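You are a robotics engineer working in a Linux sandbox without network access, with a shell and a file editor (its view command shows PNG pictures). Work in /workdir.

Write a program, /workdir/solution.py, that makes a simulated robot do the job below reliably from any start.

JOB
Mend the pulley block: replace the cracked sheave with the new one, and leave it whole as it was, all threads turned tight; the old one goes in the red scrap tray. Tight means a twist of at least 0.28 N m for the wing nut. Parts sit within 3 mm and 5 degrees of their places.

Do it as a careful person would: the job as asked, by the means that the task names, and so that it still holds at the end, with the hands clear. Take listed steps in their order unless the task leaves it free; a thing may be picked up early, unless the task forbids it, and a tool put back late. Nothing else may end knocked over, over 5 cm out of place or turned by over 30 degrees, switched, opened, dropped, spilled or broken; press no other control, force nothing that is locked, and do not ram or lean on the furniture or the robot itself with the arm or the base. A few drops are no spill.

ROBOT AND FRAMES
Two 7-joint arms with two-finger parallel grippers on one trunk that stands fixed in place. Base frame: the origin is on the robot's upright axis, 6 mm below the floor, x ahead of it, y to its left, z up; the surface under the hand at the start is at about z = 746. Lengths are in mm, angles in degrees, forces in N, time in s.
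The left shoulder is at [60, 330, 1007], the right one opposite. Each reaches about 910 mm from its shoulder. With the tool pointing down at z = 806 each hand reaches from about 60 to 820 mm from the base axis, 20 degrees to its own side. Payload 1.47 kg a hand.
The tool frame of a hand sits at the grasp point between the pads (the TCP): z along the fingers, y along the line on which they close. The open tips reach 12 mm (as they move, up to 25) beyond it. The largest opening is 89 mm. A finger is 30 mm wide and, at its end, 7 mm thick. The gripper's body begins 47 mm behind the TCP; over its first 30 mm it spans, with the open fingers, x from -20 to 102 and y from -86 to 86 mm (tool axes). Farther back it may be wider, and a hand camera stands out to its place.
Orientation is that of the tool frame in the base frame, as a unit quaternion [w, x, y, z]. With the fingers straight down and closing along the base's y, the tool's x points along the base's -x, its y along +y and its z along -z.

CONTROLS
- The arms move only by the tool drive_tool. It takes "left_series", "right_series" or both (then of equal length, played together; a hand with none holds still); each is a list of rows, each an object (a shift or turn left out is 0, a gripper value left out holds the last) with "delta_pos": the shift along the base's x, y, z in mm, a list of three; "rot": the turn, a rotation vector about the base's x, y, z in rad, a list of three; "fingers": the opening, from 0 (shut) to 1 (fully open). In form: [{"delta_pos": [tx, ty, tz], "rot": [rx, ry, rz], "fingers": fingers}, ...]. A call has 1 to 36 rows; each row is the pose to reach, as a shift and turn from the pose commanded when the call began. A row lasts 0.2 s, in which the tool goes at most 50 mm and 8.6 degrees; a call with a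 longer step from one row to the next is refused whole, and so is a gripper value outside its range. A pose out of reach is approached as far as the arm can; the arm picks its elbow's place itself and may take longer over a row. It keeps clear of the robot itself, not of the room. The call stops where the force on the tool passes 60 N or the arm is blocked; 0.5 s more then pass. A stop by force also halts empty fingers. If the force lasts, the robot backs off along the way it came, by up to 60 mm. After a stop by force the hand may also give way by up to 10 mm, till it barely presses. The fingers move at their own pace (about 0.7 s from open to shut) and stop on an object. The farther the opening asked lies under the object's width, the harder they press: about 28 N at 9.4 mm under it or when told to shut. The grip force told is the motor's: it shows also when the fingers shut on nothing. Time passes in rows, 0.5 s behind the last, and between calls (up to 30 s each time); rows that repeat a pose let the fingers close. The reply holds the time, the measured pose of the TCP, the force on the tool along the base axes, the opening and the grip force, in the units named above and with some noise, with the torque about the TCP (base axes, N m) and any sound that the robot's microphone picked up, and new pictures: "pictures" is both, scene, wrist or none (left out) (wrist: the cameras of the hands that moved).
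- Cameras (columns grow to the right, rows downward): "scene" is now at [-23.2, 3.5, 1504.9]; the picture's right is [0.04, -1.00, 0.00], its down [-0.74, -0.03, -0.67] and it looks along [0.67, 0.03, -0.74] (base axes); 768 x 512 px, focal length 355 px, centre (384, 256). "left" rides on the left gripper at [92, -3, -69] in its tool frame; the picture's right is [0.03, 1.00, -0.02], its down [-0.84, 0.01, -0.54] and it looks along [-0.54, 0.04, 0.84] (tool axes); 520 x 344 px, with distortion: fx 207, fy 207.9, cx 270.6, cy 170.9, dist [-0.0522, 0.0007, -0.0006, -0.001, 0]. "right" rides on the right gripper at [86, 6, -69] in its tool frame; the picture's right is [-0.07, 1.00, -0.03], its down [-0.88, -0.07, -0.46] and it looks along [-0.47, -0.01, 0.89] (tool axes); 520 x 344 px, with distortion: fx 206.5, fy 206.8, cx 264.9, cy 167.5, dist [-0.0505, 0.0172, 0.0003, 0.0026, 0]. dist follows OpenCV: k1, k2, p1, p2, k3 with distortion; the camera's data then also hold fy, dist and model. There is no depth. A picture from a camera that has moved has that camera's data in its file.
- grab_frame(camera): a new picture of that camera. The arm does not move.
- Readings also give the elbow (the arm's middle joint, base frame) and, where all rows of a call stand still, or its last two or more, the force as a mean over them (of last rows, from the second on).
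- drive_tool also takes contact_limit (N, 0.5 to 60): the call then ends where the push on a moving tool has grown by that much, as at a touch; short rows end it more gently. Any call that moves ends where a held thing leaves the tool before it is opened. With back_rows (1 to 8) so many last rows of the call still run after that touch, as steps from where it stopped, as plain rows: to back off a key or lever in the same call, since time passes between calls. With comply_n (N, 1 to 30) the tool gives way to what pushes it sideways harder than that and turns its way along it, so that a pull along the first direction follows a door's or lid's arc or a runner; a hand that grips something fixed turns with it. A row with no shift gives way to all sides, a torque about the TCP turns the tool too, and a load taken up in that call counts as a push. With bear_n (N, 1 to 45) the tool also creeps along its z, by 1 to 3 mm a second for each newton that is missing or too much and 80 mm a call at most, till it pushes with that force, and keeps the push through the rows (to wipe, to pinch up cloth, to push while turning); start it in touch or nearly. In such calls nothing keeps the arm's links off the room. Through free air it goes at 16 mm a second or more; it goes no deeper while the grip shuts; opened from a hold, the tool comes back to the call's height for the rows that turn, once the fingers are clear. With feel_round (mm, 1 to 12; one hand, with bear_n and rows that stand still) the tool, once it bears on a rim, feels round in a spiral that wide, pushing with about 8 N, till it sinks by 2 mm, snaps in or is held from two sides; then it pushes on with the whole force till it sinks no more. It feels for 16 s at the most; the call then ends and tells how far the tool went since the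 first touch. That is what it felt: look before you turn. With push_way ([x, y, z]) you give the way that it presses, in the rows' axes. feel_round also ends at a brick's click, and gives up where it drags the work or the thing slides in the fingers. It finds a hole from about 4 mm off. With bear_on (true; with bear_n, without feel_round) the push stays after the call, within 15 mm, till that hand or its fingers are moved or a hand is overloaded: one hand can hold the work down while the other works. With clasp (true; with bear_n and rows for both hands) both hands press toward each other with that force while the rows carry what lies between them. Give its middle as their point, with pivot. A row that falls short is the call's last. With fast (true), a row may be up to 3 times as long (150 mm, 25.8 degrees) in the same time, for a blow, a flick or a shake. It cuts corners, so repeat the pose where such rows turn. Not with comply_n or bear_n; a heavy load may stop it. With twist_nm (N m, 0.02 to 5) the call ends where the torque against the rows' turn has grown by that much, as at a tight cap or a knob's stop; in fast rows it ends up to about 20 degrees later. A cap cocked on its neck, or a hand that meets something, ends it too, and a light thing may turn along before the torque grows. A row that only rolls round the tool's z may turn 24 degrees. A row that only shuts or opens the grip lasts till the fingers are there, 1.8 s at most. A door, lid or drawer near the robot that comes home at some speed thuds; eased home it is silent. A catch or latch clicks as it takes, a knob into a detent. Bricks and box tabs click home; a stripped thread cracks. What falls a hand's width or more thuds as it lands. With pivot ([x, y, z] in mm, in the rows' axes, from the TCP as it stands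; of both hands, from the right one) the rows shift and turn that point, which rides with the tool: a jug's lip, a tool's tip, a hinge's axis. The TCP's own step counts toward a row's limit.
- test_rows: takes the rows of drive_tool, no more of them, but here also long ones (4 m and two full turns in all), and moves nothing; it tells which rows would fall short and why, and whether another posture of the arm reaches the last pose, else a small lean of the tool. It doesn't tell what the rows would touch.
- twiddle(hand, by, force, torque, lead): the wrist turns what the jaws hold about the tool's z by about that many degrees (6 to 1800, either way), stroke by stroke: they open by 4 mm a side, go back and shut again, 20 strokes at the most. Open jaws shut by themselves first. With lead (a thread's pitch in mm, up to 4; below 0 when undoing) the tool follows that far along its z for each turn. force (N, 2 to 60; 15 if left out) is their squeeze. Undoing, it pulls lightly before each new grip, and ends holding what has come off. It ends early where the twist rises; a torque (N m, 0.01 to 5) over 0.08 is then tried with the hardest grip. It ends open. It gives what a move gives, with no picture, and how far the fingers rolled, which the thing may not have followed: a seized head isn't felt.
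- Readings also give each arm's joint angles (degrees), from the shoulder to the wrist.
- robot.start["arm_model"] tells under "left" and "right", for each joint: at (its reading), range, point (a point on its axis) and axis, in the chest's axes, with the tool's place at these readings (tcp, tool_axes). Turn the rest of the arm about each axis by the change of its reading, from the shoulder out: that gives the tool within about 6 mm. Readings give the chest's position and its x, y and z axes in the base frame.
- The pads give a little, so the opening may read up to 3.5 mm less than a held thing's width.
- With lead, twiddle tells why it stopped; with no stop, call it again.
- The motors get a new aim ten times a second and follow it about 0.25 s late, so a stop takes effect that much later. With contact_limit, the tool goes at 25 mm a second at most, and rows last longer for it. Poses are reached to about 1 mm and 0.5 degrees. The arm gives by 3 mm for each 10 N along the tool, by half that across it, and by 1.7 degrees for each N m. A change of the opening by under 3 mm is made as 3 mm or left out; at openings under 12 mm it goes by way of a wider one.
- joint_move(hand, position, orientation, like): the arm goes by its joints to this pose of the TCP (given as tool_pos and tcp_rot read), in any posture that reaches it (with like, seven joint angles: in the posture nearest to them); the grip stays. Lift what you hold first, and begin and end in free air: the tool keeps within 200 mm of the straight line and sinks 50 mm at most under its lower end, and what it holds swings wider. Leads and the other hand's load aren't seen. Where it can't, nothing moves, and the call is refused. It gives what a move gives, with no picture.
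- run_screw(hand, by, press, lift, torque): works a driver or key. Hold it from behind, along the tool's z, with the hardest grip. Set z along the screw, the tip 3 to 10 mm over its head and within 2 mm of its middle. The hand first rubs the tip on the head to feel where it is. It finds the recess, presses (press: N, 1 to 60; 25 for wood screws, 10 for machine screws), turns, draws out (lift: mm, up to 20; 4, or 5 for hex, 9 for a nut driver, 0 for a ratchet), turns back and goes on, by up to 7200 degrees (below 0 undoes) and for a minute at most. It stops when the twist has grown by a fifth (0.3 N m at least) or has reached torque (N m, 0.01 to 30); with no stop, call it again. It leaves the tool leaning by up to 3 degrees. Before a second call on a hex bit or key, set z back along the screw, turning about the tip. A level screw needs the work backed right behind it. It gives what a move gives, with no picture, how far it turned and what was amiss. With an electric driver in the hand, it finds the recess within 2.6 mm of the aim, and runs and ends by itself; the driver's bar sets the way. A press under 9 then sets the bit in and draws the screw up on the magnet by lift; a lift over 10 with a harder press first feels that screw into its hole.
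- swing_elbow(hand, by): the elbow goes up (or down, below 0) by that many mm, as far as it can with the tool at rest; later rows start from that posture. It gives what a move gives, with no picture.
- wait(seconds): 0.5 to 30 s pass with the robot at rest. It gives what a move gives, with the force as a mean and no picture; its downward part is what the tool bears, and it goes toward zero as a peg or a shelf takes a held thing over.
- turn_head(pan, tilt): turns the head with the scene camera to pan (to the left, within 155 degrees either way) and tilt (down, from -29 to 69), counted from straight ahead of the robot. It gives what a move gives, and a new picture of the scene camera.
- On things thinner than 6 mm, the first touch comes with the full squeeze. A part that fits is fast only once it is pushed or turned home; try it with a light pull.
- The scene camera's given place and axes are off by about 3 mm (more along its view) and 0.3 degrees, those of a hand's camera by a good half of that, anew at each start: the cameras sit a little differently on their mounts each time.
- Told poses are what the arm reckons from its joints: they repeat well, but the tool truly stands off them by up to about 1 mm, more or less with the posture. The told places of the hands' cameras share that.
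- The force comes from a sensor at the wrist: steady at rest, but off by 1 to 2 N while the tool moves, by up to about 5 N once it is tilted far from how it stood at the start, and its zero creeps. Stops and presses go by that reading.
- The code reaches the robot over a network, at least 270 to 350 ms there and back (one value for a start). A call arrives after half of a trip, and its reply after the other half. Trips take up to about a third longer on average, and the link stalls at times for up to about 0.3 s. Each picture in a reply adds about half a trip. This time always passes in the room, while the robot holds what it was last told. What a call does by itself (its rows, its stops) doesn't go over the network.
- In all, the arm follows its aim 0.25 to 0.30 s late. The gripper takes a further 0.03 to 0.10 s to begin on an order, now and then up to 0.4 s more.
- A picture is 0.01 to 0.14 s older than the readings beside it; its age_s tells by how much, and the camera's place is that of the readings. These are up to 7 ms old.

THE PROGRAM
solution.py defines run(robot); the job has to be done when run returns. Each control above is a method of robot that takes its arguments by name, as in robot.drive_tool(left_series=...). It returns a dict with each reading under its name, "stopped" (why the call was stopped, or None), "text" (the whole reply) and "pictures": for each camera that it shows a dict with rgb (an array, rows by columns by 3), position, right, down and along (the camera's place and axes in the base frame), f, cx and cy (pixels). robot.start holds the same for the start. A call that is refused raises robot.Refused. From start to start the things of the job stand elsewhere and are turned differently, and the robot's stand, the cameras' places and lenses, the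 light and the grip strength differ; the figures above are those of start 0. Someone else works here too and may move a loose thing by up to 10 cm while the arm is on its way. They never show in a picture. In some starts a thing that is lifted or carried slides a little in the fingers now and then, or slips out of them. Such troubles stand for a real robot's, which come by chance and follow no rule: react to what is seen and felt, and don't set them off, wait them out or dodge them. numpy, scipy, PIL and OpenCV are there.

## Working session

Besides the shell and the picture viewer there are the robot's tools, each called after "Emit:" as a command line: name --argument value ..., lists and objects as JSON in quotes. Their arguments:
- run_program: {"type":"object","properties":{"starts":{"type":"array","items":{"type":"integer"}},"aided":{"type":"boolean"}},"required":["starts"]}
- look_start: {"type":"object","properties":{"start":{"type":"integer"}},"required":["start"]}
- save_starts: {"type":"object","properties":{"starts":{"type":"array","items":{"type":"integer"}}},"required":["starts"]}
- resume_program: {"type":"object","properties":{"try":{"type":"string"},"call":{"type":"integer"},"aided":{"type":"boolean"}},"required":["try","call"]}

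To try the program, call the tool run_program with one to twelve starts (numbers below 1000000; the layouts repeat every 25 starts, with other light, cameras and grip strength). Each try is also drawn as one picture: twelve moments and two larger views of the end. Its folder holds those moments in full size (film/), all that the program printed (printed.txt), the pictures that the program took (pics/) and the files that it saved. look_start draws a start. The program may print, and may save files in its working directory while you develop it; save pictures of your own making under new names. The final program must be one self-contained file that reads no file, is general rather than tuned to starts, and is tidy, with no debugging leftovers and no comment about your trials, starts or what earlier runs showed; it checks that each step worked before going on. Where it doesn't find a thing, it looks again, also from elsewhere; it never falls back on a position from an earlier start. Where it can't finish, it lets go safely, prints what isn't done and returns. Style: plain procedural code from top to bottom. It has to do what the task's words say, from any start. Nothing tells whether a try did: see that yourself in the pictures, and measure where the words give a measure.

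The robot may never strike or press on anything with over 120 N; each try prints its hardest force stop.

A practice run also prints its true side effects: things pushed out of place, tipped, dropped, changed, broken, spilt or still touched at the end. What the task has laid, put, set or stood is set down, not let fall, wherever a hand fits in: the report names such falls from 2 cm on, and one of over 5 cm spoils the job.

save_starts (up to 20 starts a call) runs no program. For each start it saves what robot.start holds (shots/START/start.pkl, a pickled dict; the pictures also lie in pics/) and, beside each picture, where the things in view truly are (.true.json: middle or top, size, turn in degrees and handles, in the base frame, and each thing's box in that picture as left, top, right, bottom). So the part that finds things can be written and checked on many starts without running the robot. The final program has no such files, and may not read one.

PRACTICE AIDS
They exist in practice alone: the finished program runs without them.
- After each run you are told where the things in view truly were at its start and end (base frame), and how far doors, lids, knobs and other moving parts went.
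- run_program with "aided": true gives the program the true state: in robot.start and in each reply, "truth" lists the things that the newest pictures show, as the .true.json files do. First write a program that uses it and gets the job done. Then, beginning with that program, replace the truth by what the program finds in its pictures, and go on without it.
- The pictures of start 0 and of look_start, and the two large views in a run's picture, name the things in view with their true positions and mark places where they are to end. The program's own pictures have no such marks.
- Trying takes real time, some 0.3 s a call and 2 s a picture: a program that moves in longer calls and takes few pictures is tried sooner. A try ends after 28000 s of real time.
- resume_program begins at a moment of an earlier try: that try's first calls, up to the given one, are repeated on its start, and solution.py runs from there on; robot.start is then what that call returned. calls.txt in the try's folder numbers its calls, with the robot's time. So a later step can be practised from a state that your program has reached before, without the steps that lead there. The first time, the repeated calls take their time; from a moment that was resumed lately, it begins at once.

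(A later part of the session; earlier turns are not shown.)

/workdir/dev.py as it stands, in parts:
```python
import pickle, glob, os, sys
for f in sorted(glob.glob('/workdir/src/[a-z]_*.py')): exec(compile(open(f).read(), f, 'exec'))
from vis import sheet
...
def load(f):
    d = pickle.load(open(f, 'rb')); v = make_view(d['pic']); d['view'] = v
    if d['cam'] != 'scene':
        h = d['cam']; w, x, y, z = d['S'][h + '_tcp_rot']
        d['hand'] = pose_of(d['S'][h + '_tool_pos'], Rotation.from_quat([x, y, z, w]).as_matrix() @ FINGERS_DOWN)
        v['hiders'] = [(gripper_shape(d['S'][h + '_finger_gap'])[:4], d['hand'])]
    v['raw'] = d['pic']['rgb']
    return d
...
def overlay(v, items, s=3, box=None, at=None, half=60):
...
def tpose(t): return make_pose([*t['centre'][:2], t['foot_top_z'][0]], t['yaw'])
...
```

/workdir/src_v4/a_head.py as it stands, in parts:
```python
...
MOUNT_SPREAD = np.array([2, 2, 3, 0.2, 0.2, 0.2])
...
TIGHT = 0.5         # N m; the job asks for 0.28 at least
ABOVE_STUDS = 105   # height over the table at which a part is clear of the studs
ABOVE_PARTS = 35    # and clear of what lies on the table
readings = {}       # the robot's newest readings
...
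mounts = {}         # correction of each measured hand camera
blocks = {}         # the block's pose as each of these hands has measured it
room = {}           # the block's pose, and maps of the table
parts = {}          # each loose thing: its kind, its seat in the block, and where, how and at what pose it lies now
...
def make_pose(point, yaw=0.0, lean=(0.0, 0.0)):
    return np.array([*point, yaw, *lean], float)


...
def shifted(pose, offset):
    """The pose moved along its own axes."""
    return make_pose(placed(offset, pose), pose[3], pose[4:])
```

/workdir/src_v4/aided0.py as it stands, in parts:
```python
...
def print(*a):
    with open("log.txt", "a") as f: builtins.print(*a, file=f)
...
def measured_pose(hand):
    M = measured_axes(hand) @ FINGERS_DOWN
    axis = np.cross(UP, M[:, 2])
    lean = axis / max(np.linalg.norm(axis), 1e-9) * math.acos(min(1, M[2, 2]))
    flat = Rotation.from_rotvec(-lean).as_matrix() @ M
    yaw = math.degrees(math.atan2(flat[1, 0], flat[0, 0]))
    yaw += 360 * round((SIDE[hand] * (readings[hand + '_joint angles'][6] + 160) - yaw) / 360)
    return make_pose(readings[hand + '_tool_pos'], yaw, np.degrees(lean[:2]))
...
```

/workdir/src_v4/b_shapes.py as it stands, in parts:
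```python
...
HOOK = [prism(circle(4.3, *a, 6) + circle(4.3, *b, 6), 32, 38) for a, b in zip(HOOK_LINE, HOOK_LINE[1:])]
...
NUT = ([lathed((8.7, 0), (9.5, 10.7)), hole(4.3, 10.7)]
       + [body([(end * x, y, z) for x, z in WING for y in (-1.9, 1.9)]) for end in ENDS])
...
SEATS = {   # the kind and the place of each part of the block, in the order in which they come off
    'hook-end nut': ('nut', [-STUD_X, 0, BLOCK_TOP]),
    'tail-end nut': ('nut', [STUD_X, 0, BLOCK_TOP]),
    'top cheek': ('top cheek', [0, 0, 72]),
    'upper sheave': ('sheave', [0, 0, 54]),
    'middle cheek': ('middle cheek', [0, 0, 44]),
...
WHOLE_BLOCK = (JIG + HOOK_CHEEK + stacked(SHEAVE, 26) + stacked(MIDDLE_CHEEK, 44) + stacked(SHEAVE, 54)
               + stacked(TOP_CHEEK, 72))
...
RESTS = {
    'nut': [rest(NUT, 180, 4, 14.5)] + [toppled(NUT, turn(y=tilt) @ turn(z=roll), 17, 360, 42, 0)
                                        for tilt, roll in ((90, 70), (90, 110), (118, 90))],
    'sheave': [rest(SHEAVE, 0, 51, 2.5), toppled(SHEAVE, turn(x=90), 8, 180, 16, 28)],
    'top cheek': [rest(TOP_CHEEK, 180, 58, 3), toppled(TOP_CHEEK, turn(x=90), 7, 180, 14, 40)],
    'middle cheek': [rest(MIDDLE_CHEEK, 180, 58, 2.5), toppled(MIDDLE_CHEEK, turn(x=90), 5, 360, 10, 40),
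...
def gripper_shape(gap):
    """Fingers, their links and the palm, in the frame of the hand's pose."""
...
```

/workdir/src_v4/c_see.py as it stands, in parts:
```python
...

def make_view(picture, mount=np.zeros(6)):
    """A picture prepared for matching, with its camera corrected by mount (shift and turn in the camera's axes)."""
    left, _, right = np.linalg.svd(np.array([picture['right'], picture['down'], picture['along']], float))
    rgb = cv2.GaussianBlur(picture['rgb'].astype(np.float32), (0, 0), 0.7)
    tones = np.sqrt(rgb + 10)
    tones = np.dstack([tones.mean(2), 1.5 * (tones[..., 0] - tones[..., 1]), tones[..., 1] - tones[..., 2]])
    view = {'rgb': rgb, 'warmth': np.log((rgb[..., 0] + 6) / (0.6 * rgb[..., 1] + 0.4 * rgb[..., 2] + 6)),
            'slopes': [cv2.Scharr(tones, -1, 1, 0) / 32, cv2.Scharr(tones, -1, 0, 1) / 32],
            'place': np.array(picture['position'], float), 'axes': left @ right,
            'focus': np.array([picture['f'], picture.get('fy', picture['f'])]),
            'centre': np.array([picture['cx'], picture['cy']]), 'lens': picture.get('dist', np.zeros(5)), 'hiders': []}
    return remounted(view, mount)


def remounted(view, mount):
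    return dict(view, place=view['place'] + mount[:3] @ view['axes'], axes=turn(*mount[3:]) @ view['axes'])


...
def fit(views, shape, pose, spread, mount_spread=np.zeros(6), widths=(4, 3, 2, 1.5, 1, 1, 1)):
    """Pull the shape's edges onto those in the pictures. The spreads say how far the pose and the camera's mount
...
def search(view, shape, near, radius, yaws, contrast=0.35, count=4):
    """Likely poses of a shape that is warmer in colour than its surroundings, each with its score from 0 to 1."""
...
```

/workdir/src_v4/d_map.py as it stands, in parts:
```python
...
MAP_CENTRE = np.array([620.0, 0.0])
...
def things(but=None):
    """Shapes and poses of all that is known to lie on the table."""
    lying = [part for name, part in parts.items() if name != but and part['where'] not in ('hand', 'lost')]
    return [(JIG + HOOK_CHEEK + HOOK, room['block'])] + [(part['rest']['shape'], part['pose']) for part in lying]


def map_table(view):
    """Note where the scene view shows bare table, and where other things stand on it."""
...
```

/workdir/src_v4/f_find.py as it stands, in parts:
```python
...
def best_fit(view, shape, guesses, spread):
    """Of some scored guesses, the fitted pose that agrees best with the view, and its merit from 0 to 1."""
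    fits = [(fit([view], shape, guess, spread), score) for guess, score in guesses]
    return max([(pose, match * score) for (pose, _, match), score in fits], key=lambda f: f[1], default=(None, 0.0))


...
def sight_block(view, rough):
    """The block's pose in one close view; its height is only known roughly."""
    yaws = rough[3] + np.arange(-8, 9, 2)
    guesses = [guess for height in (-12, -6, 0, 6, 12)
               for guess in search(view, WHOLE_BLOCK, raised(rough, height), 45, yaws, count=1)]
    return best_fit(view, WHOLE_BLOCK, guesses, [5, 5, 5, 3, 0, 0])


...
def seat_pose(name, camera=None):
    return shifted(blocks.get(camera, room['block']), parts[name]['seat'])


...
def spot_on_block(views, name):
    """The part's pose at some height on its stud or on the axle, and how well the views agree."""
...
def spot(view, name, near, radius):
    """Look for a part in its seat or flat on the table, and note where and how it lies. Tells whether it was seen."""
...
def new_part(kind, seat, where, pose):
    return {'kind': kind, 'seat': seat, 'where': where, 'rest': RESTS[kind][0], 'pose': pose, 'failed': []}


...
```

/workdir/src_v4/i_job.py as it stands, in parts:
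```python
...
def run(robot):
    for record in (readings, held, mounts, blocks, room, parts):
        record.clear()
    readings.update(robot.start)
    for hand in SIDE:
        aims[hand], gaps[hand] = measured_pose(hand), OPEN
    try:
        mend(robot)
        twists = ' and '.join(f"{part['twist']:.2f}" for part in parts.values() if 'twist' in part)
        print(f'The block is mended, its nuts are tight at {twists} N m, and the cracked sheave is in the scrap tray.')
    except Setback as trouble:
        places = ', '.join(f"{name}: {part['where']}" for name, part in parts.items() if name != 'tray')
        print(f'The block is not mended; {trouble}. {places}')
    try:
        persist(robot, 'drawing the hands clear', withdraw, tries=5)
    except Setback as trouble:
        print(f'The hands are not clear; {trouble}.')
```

View /workdir/mine/darkavg.png

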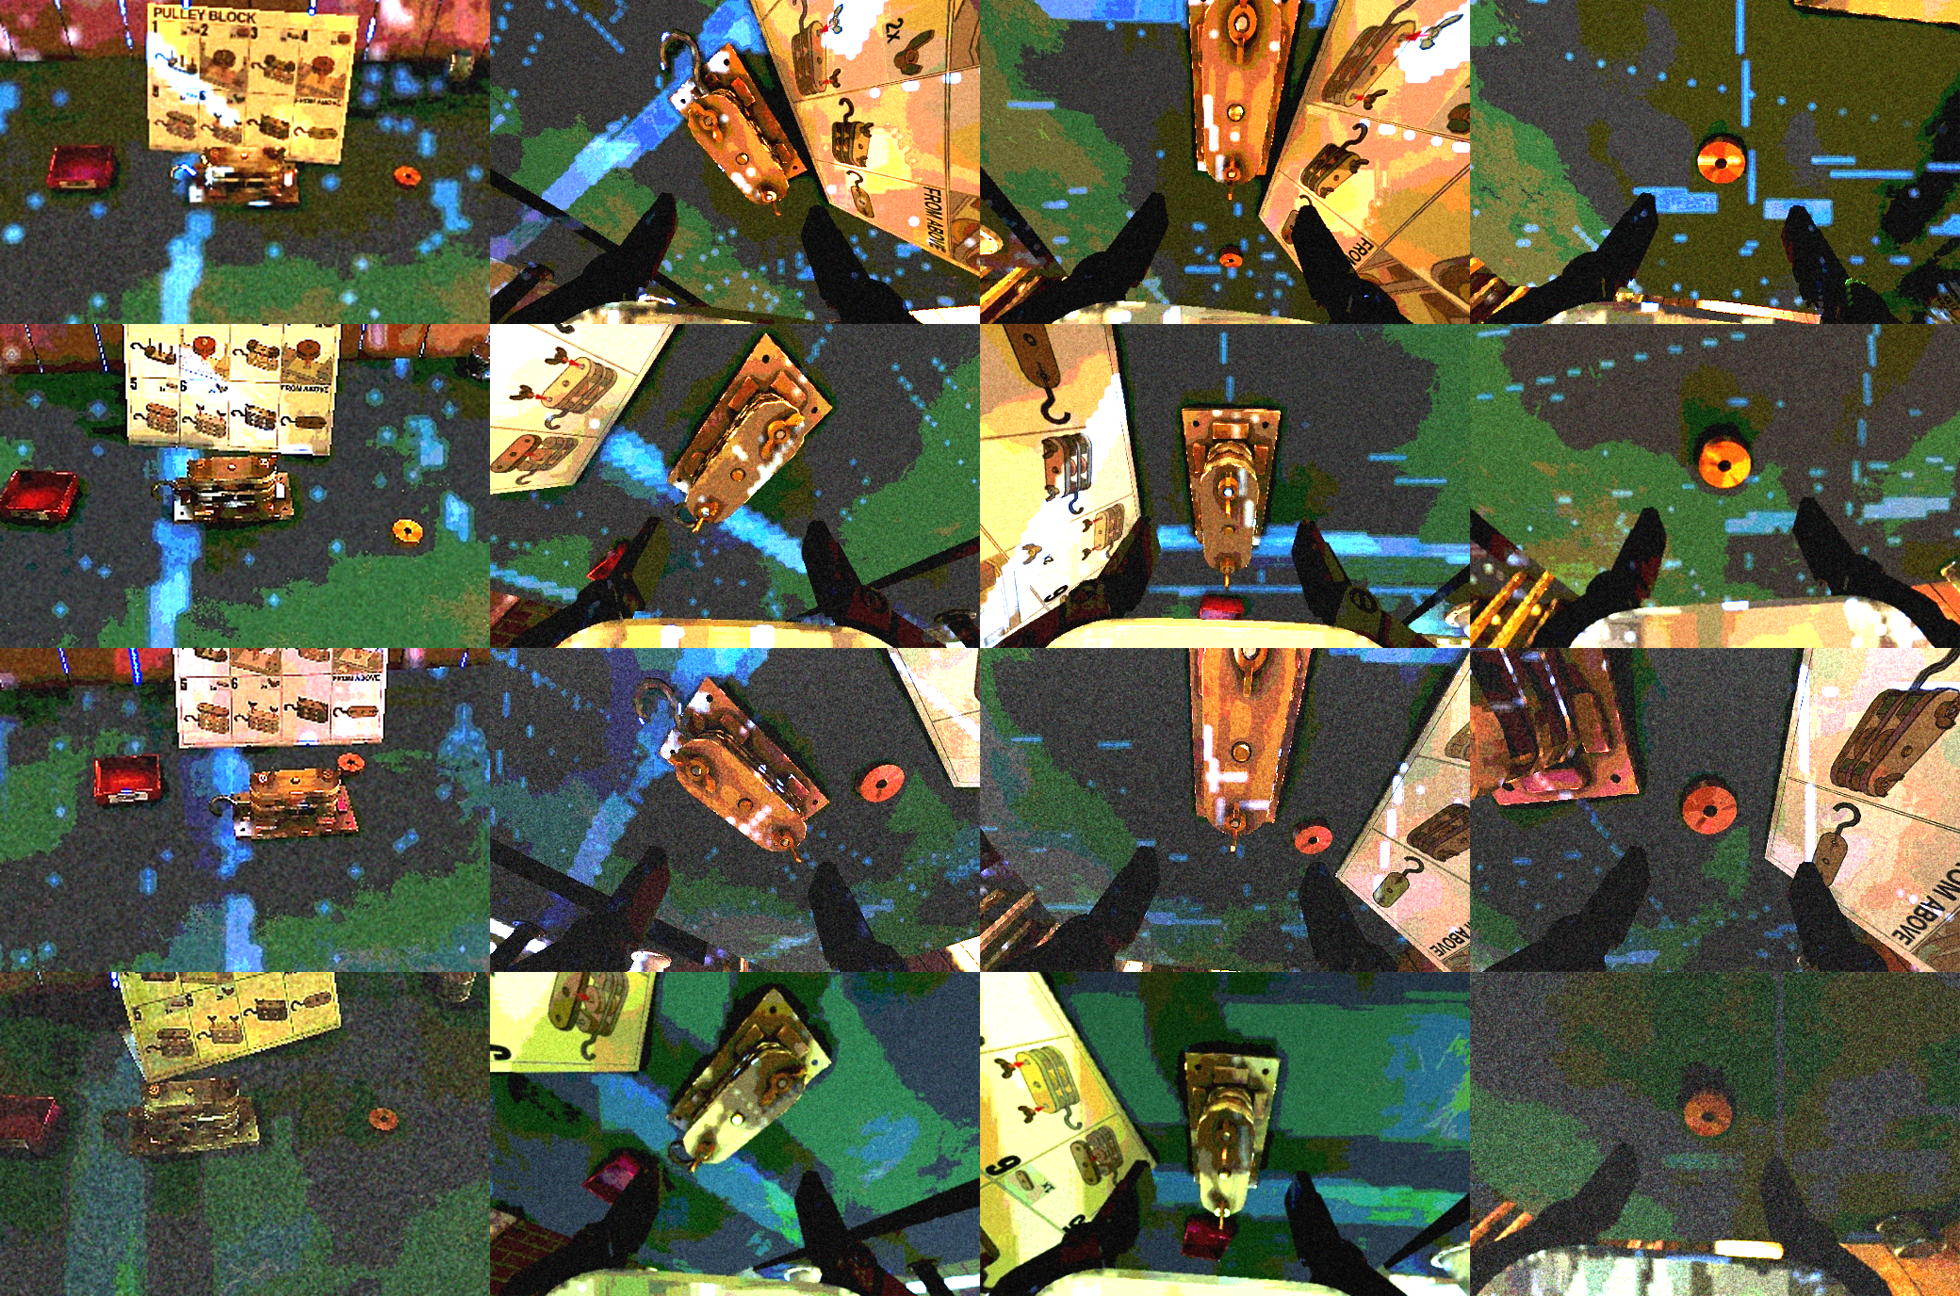

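```bash
cd /workdir && df -h . | tail -1; du -sh runs/030_start219/pics; ls runs/030_start219/pics | wc -l; du -sh runs; cat > darkexp.py <<'E'
exec(open('/workdir/dev.py').read())
rows=[]
for s in (219,3000,3003,3055):
    row=[]
    for tag in ('scene','block0','block90','sheave'):
        d=pickle.load(open(f'runs/030_start{s}/d_{tag}.pkl','rb')); F=d['frames'].astype(np.float32)
        m=F.mean(0); sm=cv2.GaussianBlur(m,(0,0),3)
        black=np.percentile(sm,1); unit=np.percentile(sm[...,0],35)-black
        print(s,tag,'black',black.round(2),'R pct',np.percentile(sm[...,0],[10,20,25,30,35,40,50,60])-black,'noise/unit',(np.median(F.std(0))/unit).round(2))
        n=np.maximum(cv2.GaussianBlur((m-black)/unit,(0,0),1),0); R,G=n[...,0],n[...,1]
        w=np.clip((R-0.5*G-0.9)/0.6,0,1)*(0.4+np.maximum(0,np.log((R+0.5)/(G+0.5))))
        g=cv2.applyColorMap(np.clip(w*150,0,255).astype(np.uint8),cv2.COLORMAP_INFERNO)
        row.append(cv2.resize(g,(490,324),interpolation=cv2.INTER_AREA))
    rows.append(np.hstack(row))
cv2.imwrite('mine/darkwarm.png',np.vstack(rows))
E
python3 darkexp.py
```

```text
/dev/vda        252G  5.6G   76G   7% /
33M	runs/030_start219/pics
312
3.6G	runs
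219 scene black 0.38 R pct [0.73 0.79 0.94 1.44 2.14 2.77 3.67 5.  ] noise/unit 0.46
219 block0 black 0.25 R pct [0.29 0.76 0.78 0.8  0.81 0.83 0.98 1.68] noise/unit 0.92
219 block90 black 0.25 R pct [0.44 0.75 0.78 0.79 0.81 0.83 0.87 1.3 ] noise/unit 0.9
219 sheave black 0.25 R pct [0.11 0.78 0.83 0.84 0.86 0.87 0.89 0.9 ] noise/unit 0.82
3000 scene black 0.31 R pct [0.79 0.84 0.87 1.   1.69 2.27 2.91 3.77] noise/unit 0.49
3000 block0 black 0.28 R pct [0.37 0.63 0.65 0.66 0.68 0.68 0.7  0.73] noise/unit 1.13
3000 block90 black 0.28 R pct [0.3  0.63 0.64 0.65 0.66 0.67 0.69 0.74] noise/unit 1.15
3000 sheave black 0.29 R pct [0.51 0.81 0.82 0.83 0.84 0.85 0.86 0.88] noise/unit 0.93
3003 scene black 0.37 R pct [0.54 0.59 0.64 0.77 1.15 1.46 2.45 3.46] noise/unit 0.8
3003 block0 black 0.59 R pct [0.23 0.55 0.58 0.6  0.63 0.65 0.7  0.77] noise/unit 2.03
3003 block90 black 0.59 R pct [0.21 0.52 0.55 0.57 0.6  0.62 0.68 0.75] noise/unit 2.1
3003 sheave black 0.59 R pct [0.2  0.54 0.56 0.59 0.63 0.66 0.8  1.36] noise/unit 2.04
3055 scene black 0.59 R pct [0.21 0.36 0.38 0.4  0.43 0.61 1.15 1.8 ] noise/unit 2.92
3055 block0 black 0.23 R pct [0.04 0.21 0.36 0.45 0.48 0.49 0.52 0.55] noise/unit 1.35
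3055 block90 black 0.23 R pct [0.03 0.16 0.33 0.45 0.48 0.49 0.52 0.56] noise/unit 1.36
3055 sheave black 0.78 R pct [0.09 0.18 0.28 0.41 0.47 0.5  0.54 0.57] noise/unit 3.16
```

View /workdir/mine/darkwarm.png

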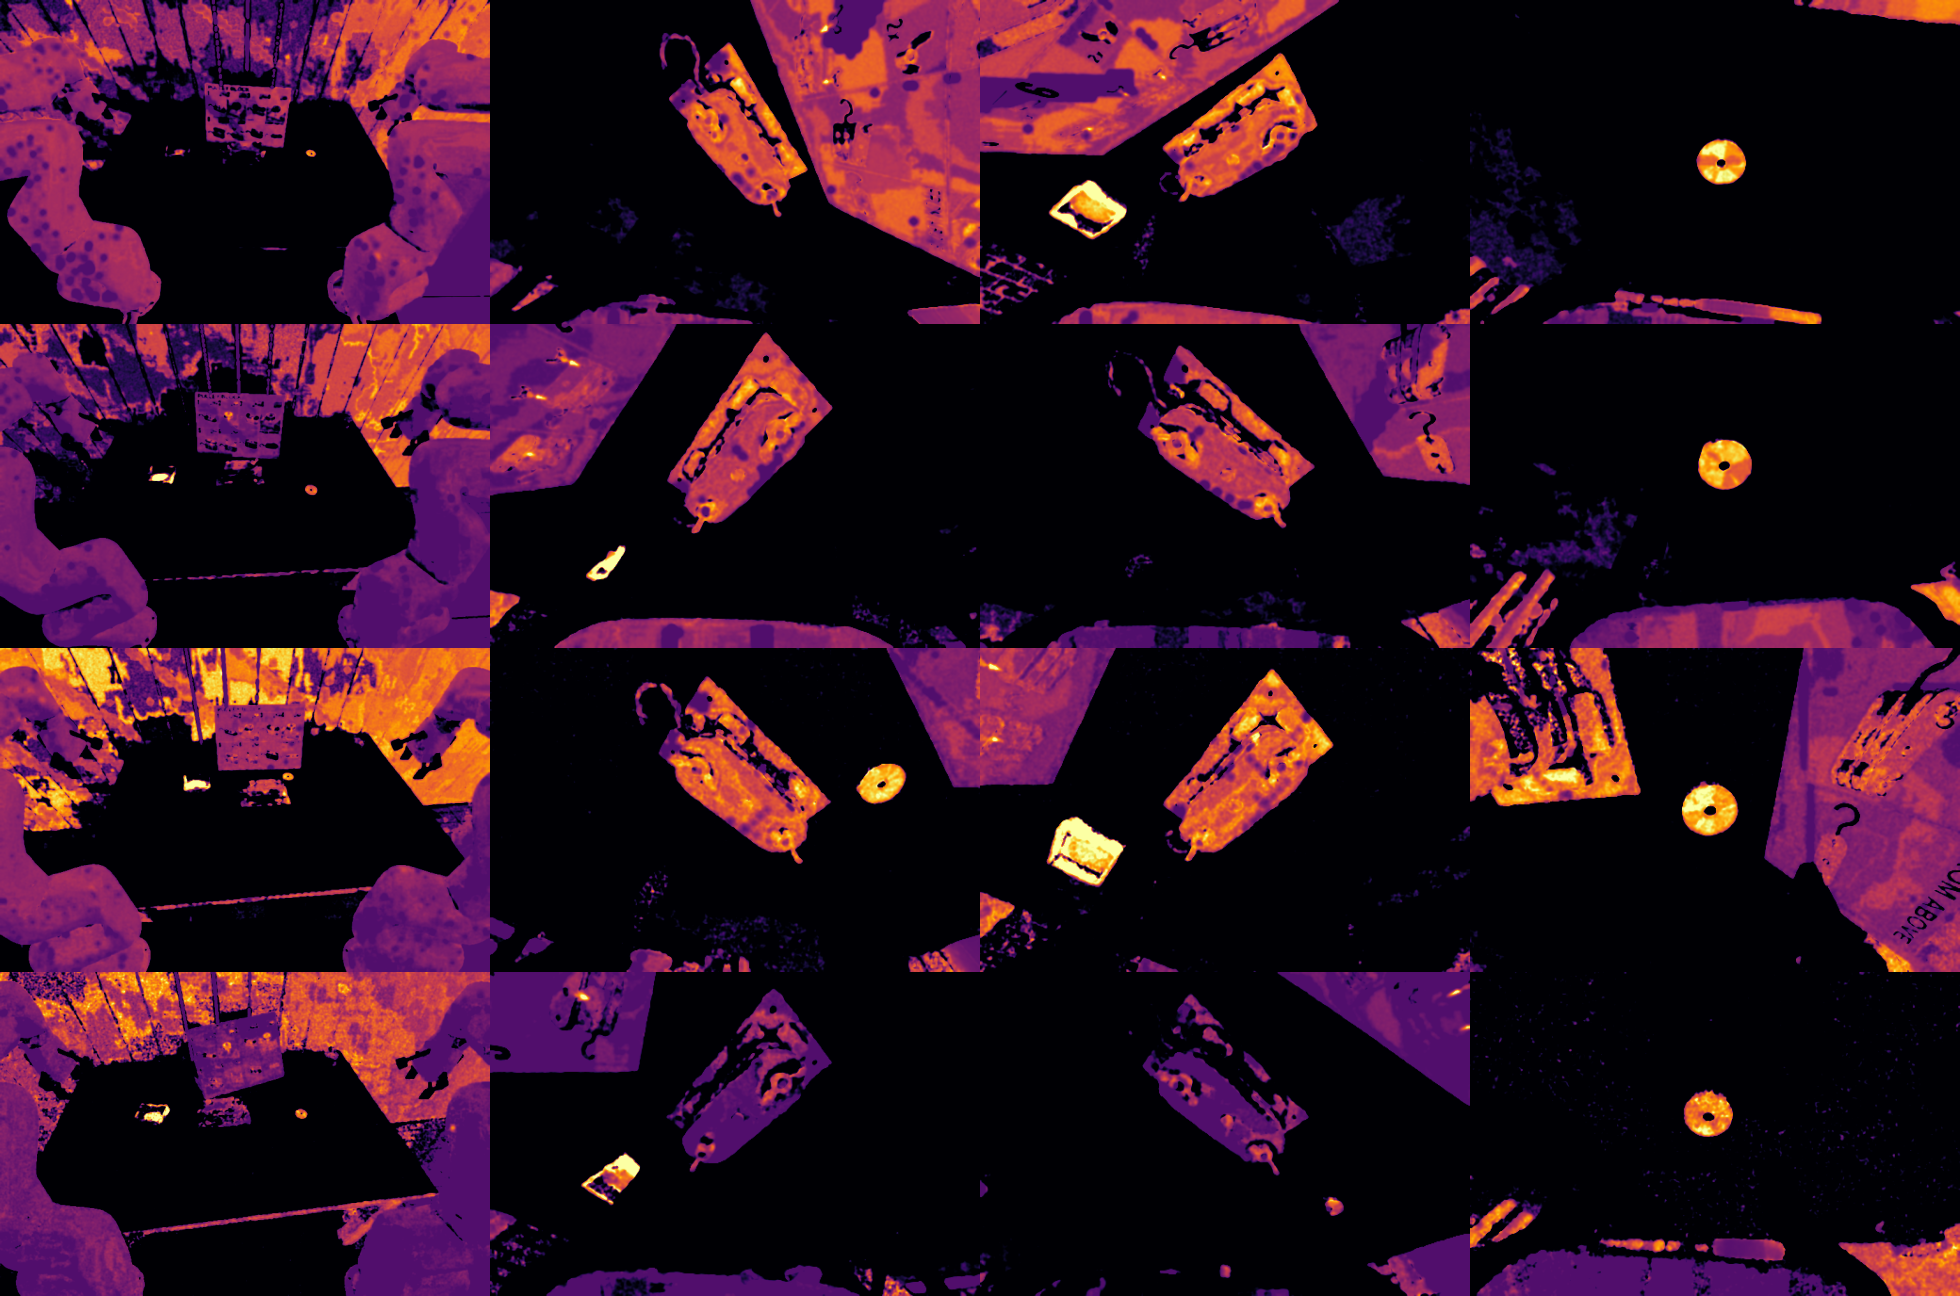

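```bash
cd /workdir && cat > rep.py <<'E'
import glob
def rep(a,b):
    hits=[f for f in glob.glob('/workdir/src/[a-z]_*.py') if a in open(f).read()]
    assert len(hits)==1,(a,hits)
    s=open(hits[0]).read(); assert s.count(a)==1,a
    open(hits[0],'w').write(s.replace(a,b))
E
grep -c "def brightened" src/c_see.py; python3 - <<'E'
from rep import rep
if 'def brightened' not in open('/workdir/src/c_see.py').read():
    rep('''def make_view(picture, mount=np.zeros(6)):
''','''def brightened(camera, mean):
    """The mean of many dark frames, rid of the haze that clipped grain leaves, in units of the table's colour."""
    haze = max(np.percentile(cv2.GaussianBlur(mean, (0, 0), 3), 1), 0.05)
    mean = np.maximum(mean, haze)
    light = np.maximum(mean + haze * np.log2(1 - 0.5 ** (mean / haze)), 0)
    colours = cv2.GaussianBlur(light, (0, 0), 3).reshape(-1, 3)
    counts, reds = np.histogram(colours[:, 0], np.geomspace(0.4, DARK, 30))
    table = colours[np.abs(colours[:, 0] / reds[counts.argmax()] - 1.06) < 0.15]
    table_colours[camera] = np.minimum(table_colours.get(camera, DARK), np.percentile(table, 30, axis=0))
    return light / np.maximum(table_colours[camera], 0.4)


def warmth_of(rgb, dark):
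    """How warm each pixel's colour is. In the dark, colours are coarse; only what outshines the table counts."""
    red, green, blue = np.moveaxis(rgb, -1, 0)
    if dark:
        return np.clip((red - green / 2 - 9) / 6, 0, 1) * (0.4 + np.maximum(np.log((red + 5) / (green + 5)), 0))
    return np.log((red + 6) / (0.6 * green + 0.4 * blue + 6))


def make_view(picture, mount=np.zeros(6)):
''')
    rep("""'warmth': np.log((rgb[..., 0] + 6) / (0.6 * rgb[..., 1] + 0.4 * rgb[..., 2] + 6)),""","""'warmth': warmth_of(rgb, picture.get('dark')),""")
    rep('''ABOVE_STUDS = 105 ''','''DARK = 12           # pixel value under which single frames are too grainy to use
ABOVE_STUDS = 105 ''')
    rep('''blocks = {}  ''','''table_colours = {}  # the table's colour in each camera, where the room is dark
blocks = {}  ''')
    rep('''(readings, held, mounts, blocks, room, parts)''','''(readings, held, mounts, table_colours, blocks, room, parts)''')
E
cat > darktest.py <<'E'
exec(open('/workdir/dev.py').read())
def dview(s,tag,mix):
    d=pickle.load(open(f'runs/030_start{s}/d_{tag}.pkl','rb'))
    n=brightened(d['cam'],d['frames'].astype(np.float32).mean(0))
    pic=dict(d['pic'],rgb=10*n[...,mix],dark=True)
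    v=make_view(pic,mounts.get(d['cam'],np.zeros(6))); v['camera']=d['cam']; v['raw']=np.clip(n*45,0,255).astype(np.uint8)
    readings.update(d['S'])
    if d['cam']!='scene': v['hiders']=[(gripper_shape(88.8),measured_pose(d['cam']))]
    return d,v
if __name__=='__main__':
  for mix in ([0,1,1],):
    ims=[]
    for s in (219,3000,3003,3055):
        for r in (table_colours,mounts,blocks,parts,room): r.clear()
        d,v=dview(s,'scene',mix); T={t['name']:t for t in d['truth'] if 'centre' in t}
        c=T['top cheek']; true=make_pose([*c['centre'][:2],c['foot_top_z'][0]-72],c['yaw'])
        guesses=search(v,WHOLE_BLOCK,make_pose([*MAP_CENTRE,742]),450,np.arange(-180,0,6))
        print(s,'true',true[:4]); 
        for g,sc in guesses: p,_,m=fit([v],WHOLE_BLOCK,g,[8,8,0,6,0,0]); print('   guess',p[:4],round(sc,2),round(m,2),round(sc*m,2))
        pose,merit=best_fit(v,WHOLE_BLOCK,guesses,[8,8,0,6,0,0])
        if pose is None or np.linalg.norm((pose-true)[:2])>40: pose=true+[8,5,3,2,0,0]; print('   WRONG')
        vv=dict(v,hiders=[(WHOLE_BLOCK,pose)]); print('   hook',[sum(sc for _,sc in search(vv,HOOK,pose,12,[pose[3]+e],count=1)) for e in (0,180)])
        room['block']=rough=pose
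        L=[dview(s,f'block{r}',mix) for r in (-90,0,90)]; views=[x[1] for x in L]; hand=L[0][0]['cam']
        S=[sight_block(w,rough) for w in views]; print('   sight',[round(m,2) for _,m in S])
        sightings=[p for p,m in S if m>0.3] or [rough]
        pose,mount,match=max((fit(views,WHOLE_BLOCK,st,[5,5,5,3,0,0],MOUNT_SPREAD,(6,5,4,4,3,3,2,2,1.5,1,1,1)) for st in sightings+[np.mean(sightings,0)]),key=lambda f:f[2])
        print('   block err',(pose-true)[:4],round(match,2),mount)
        blocks[hand]=room['block']=pose; mounts[hand]=mount
        for name,(kind,seat) in SEATS.items(): parts[name]=new_part(kind,seat,'block',shifted(pose,seat))
        for name,kind,tn in (('tray','tray','red scrap tray'),('new sheave','sheave','new sheave')):
            parts[name]=new_part(kind,None,'lost',pose); ok=spot(v,name,MAP_CENTRE,560); print('  ',name,ok,(parts[name]['pose']-tpose(T[tn]))[:4] if tn in T else parts[name]['pose'])
            way=RESTS[kind][0]; vv=dict(v,hiders=things(name))
            print('      ',[(g[:2].round().tolist(),round(sc,2),float(round(fit([vv],way['shape'],g,[4,4,0,6,0,0])[2],2))) for g,sc in search(vv,way['shape'],make_pose([*MAP_CENTRE,pose[2]]),560,np.arange(0,max(way['period'],1),10),way['contrast'])])
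        map_table(v)
        _,w=dview(s,'nut',mix)
        for n in ('hook-end nut','tail-end nut','top cheek'):
            p,m=spot_on_block([dict(w,hiders=w['hiders']+things(n))],n); print('  ',n,(p-seat_pose(n))[:4],round(m,2))
        _,u=dview(s,'sheave',mix); ok=spot(u,'new sheave',tpose(T['new sheave']),130); print('   sheave close',ok,(parts['new sheave']['pose']-tpose(T['new sheave']))[:3],table_colours)
        wm=cv2.applyColorMap(np.clip(v['warmth']*150,0,255).astype(np.uint8),cv2.COLORMAP_INFERNO)
        mp=np.dstack([room['bare']*120,room['bare']*120,room['others']*255]).astype(np.uint8).transpose(1,0,2)[::-1,::-1]
        ims.append(np.hstack([cv2.resize(x,(490,324),interpolation=cv2.INTER_AREA) for x in (wm[130:337,228:540],mp,overlay(remounted(views[1],mount),[(WHOLE_BLOCK,pose)],2),overlay(w,[(NUT,seat_pose('tail-end nut')),(NUT,seat_pose('hook-end nut'))],3,(130,60,390,260)))]))
    cv2.imwrite('mine/darktest.png',np.vstack(ims))
E
python3 darktest.py
```

```text
0
219 true [649.  -1. 736. -90.]
   guess [ 670.29  330.64  742.   -124.47] 0.45 0.13 0.06
   guess [ 683.48  349.67  742.   -111.22] 0.44 0.14 0.06
   guess [654.49 354.72 742.   -71.7 ] 0.44 0.15 0.07
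   guess [ 838.66  168.02  742.   -169.79] 0.43 0.18 0.08
   WRONG
   hook [0, 0]
   sight [np.float64(0.34), np.float64(0.43), np.float64(0.42)]
   block err [-0.83 -0.33  1.35  0.42] 0.51 [ 0.48  1.74  1.48 -0.06 -0.03  0.  ]
   tray True [ 2.96  4.46  1.35 -1.28]
       [([690.0, 350.0], 0.61, 0.47), ([659.0, 347.0], 0.5, 0.37), ([687.0, 319.0], 0.42, 0.35), ([693.0, 381.0], 0.39, 0.26)]
   new sheave True [   0.45    4.43    1.35 -146.  ]
       [([670.0, -339.0], 0.87, 0.51), ([777.0, 193.0], 0.41, 0.27), ([732.0, -185.0], 0.41, 0.26), ([1062.0, 232.0], 0.33, 0.21)]
   hook-end nut [-0.   -0.12 -1.91 -0.03] 0.54
   tail-end nut [ 0.12 -0.08  0.31  0.53] 0.48
   top cheek [ 0.02 -0.28 -0.43  0.  ] 0.55
   sheave close True [-0.98 -0.98  1.35] {'scene': array([1.03, 0.94, 0.15], dtype=float32), 'right': array([1.01, 0.99, 0.1 ], dtype=float32)}
3000 true [664.  27. 746. -87.]
   guess [666.88  23.42 742.   -86.58] 0.59 0.44 0.26
   guess [ 916.55  199.63  742.   -165.24] 0.41 0.18 0.07
   guess [ 657.71  375.65  742.   -126.85] 0.4 0.12 0.05
   guess [ 888.64 -133.77  742.     -8.92] 0.4 0.23 0.09
   hook [0, 0]
   sight [np.float64(0.44), np.float64(0.46), np.float64(0.4)]
   block err [ 0.18 -0.04 -4.88 -0.25] 0.52 [ 0.09  0.45  0.61 -0.13 -0.05 -0.03]
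   tray True [ 0.1  -2.96 -4.88  2.82]
       [([665.0, 392.0], 0.51, 0.55), ([668.0, 361.0], 0.41, 0.22), ([634.0, 389.0], 0.39, 0.31), ([696.0, 372.0], 0.34, 0.3)]
   new sheave True [  7.26  -6.64  -4.88 -85.  ]
       [([581.0, -294.0], 0.87, 0.64), ([813.0, -154.0], 0.43, 0.3), ([858.0, 230.0], 0.39, 0.22), ([206.0, -305.0], 0.38, 0.14)]
   hook-end nut [-0.14  0.02  0.33 -0.22] 0.43
   tail-end nut [-0.16  0.02  0.11  0.77] 0.45
   top cheek [-0.33  0.36  0.06  0.  ] 0.47
   sheave close True [-0.28 -1.69 -4.88] {'scene': array([1.06, 1.1 , 1.09], dtype=float32), 'left': array([0.88, 0.89, 0.87], dtype=float32), 'right': array([1.09, 0.99, 0.84], dtype=float32)}
3003 true [696. -83. 732. -85.]
   guess [688.81 -85.46 742.   -85.19] 0.7 0.38 0.27
   guess [ 717.58  -92.72  742.   -114.88] 0.52 0.22 0.11
   guess [ 963.91   90.66  742.   -173.26] 0.44 0.2 0.09
   guess [915.25  35.96 742.   -89.87] 0.43 0.2 0.09
   hook [0, 0]
   sight [np.float64(0.47), np.float64(0.43), np.float64(0.49)]
   block err [0.29 0.16 0.92 0.35] 0.54 [ 2.13  0.17  0.05 -0.23 -0.01  0.05]
   tray True [779.23 225.39 732.92 -82.04   0.     0.  ]
       [([780.0, 230.0], 0.66, 0.57), ([749.0, 224.0], 0.57, 0.35), ([774.0, 260.0], 0.39, 0.34), ([782.0, 199.0], 0.33, 0.37)]
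   new sheave True [   1.53   -2.96    0.92 -158.  ]
       [([833.0, -210.0], 0.82, 0.68), ([133.0, 134.0], 0.52, 0.15), ([203.0, 22.0], 0.45, 0.17), ([211.0, -53.0], 0.45, 0.16)]
   hook-end nut [ 0.4  -0.17 -0.13 -0.05] 0.48
   tail-end nut [0.25 0.01 0.41 0.48] 0.52
   top cheek [ 0.29  0.14 -0.38  0.  ] 0.55
   sheave close True [-0.   -0.15  0.92] {'scene': array([0.8 , 0.81, 0.8 ], dtype=float32), 'right': array([0.9 , 0.92, 0.89], dtype=float32)}
3055 true [696.  89. 744. -83.]
   guess [709.72  91.47 742.   -82.94] 0.53 0.38 0.2
   guess [ 736.33   87.39  742.   -115.28] 0.42 0.24 0.1
   guess [ 717.47   56.85  742.   -121.78] 0.38 0.2 0.08
   guess [904.45 105.38 742.   -65.45] 0.38 0.22 0.08
   hook [0, 0]
   sight [np.float64(0.44), np.float64(0.37), np.float64(0.32)]
   block err [-0.04 -0.4  -0.05  0.51] 0.49 [-0.89 -0.87 -1.1  -0.06  0.12  0.06]
   tray False [  -0.04 -306.4    -0.05   12.51]
       [([712.0, 386.0], 0.44, 0.29), ([743.0, 384.0], 0.37, 0.25), ([701.0, 358.0], 0.34, 0.25), ([673.0, 372.0], 0.31, 0.21)]
   new sheave True [13.27  0.04 -0.05 94.  ]
       [([721.0, -246.0], 0.85, 0.64), ([701.0, 414.0], 0.47, 0.25), ([203.0, -305.0], 0.44, 0.33), ([687.0, 372.0], 0.42, 0.22)]
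   hook-end nut [0.05 0.03 0.91 0.18] 0.48
   tail-end nut [-0.28  0.    0.1  -0.16] 0.43
   top cheek [ 0.04  0.87 -0.4   0.  ] 0.51
   sheave close True [-2.62  0.79 -0.05] {'scene': array([0.59, 0.65, 0.56], dtype=float32), 'left': array([0.66, 0.99, 1.08], dtype=float32), 'right': array([0.89, 0.94, 0.49], dtype=float32)}
```

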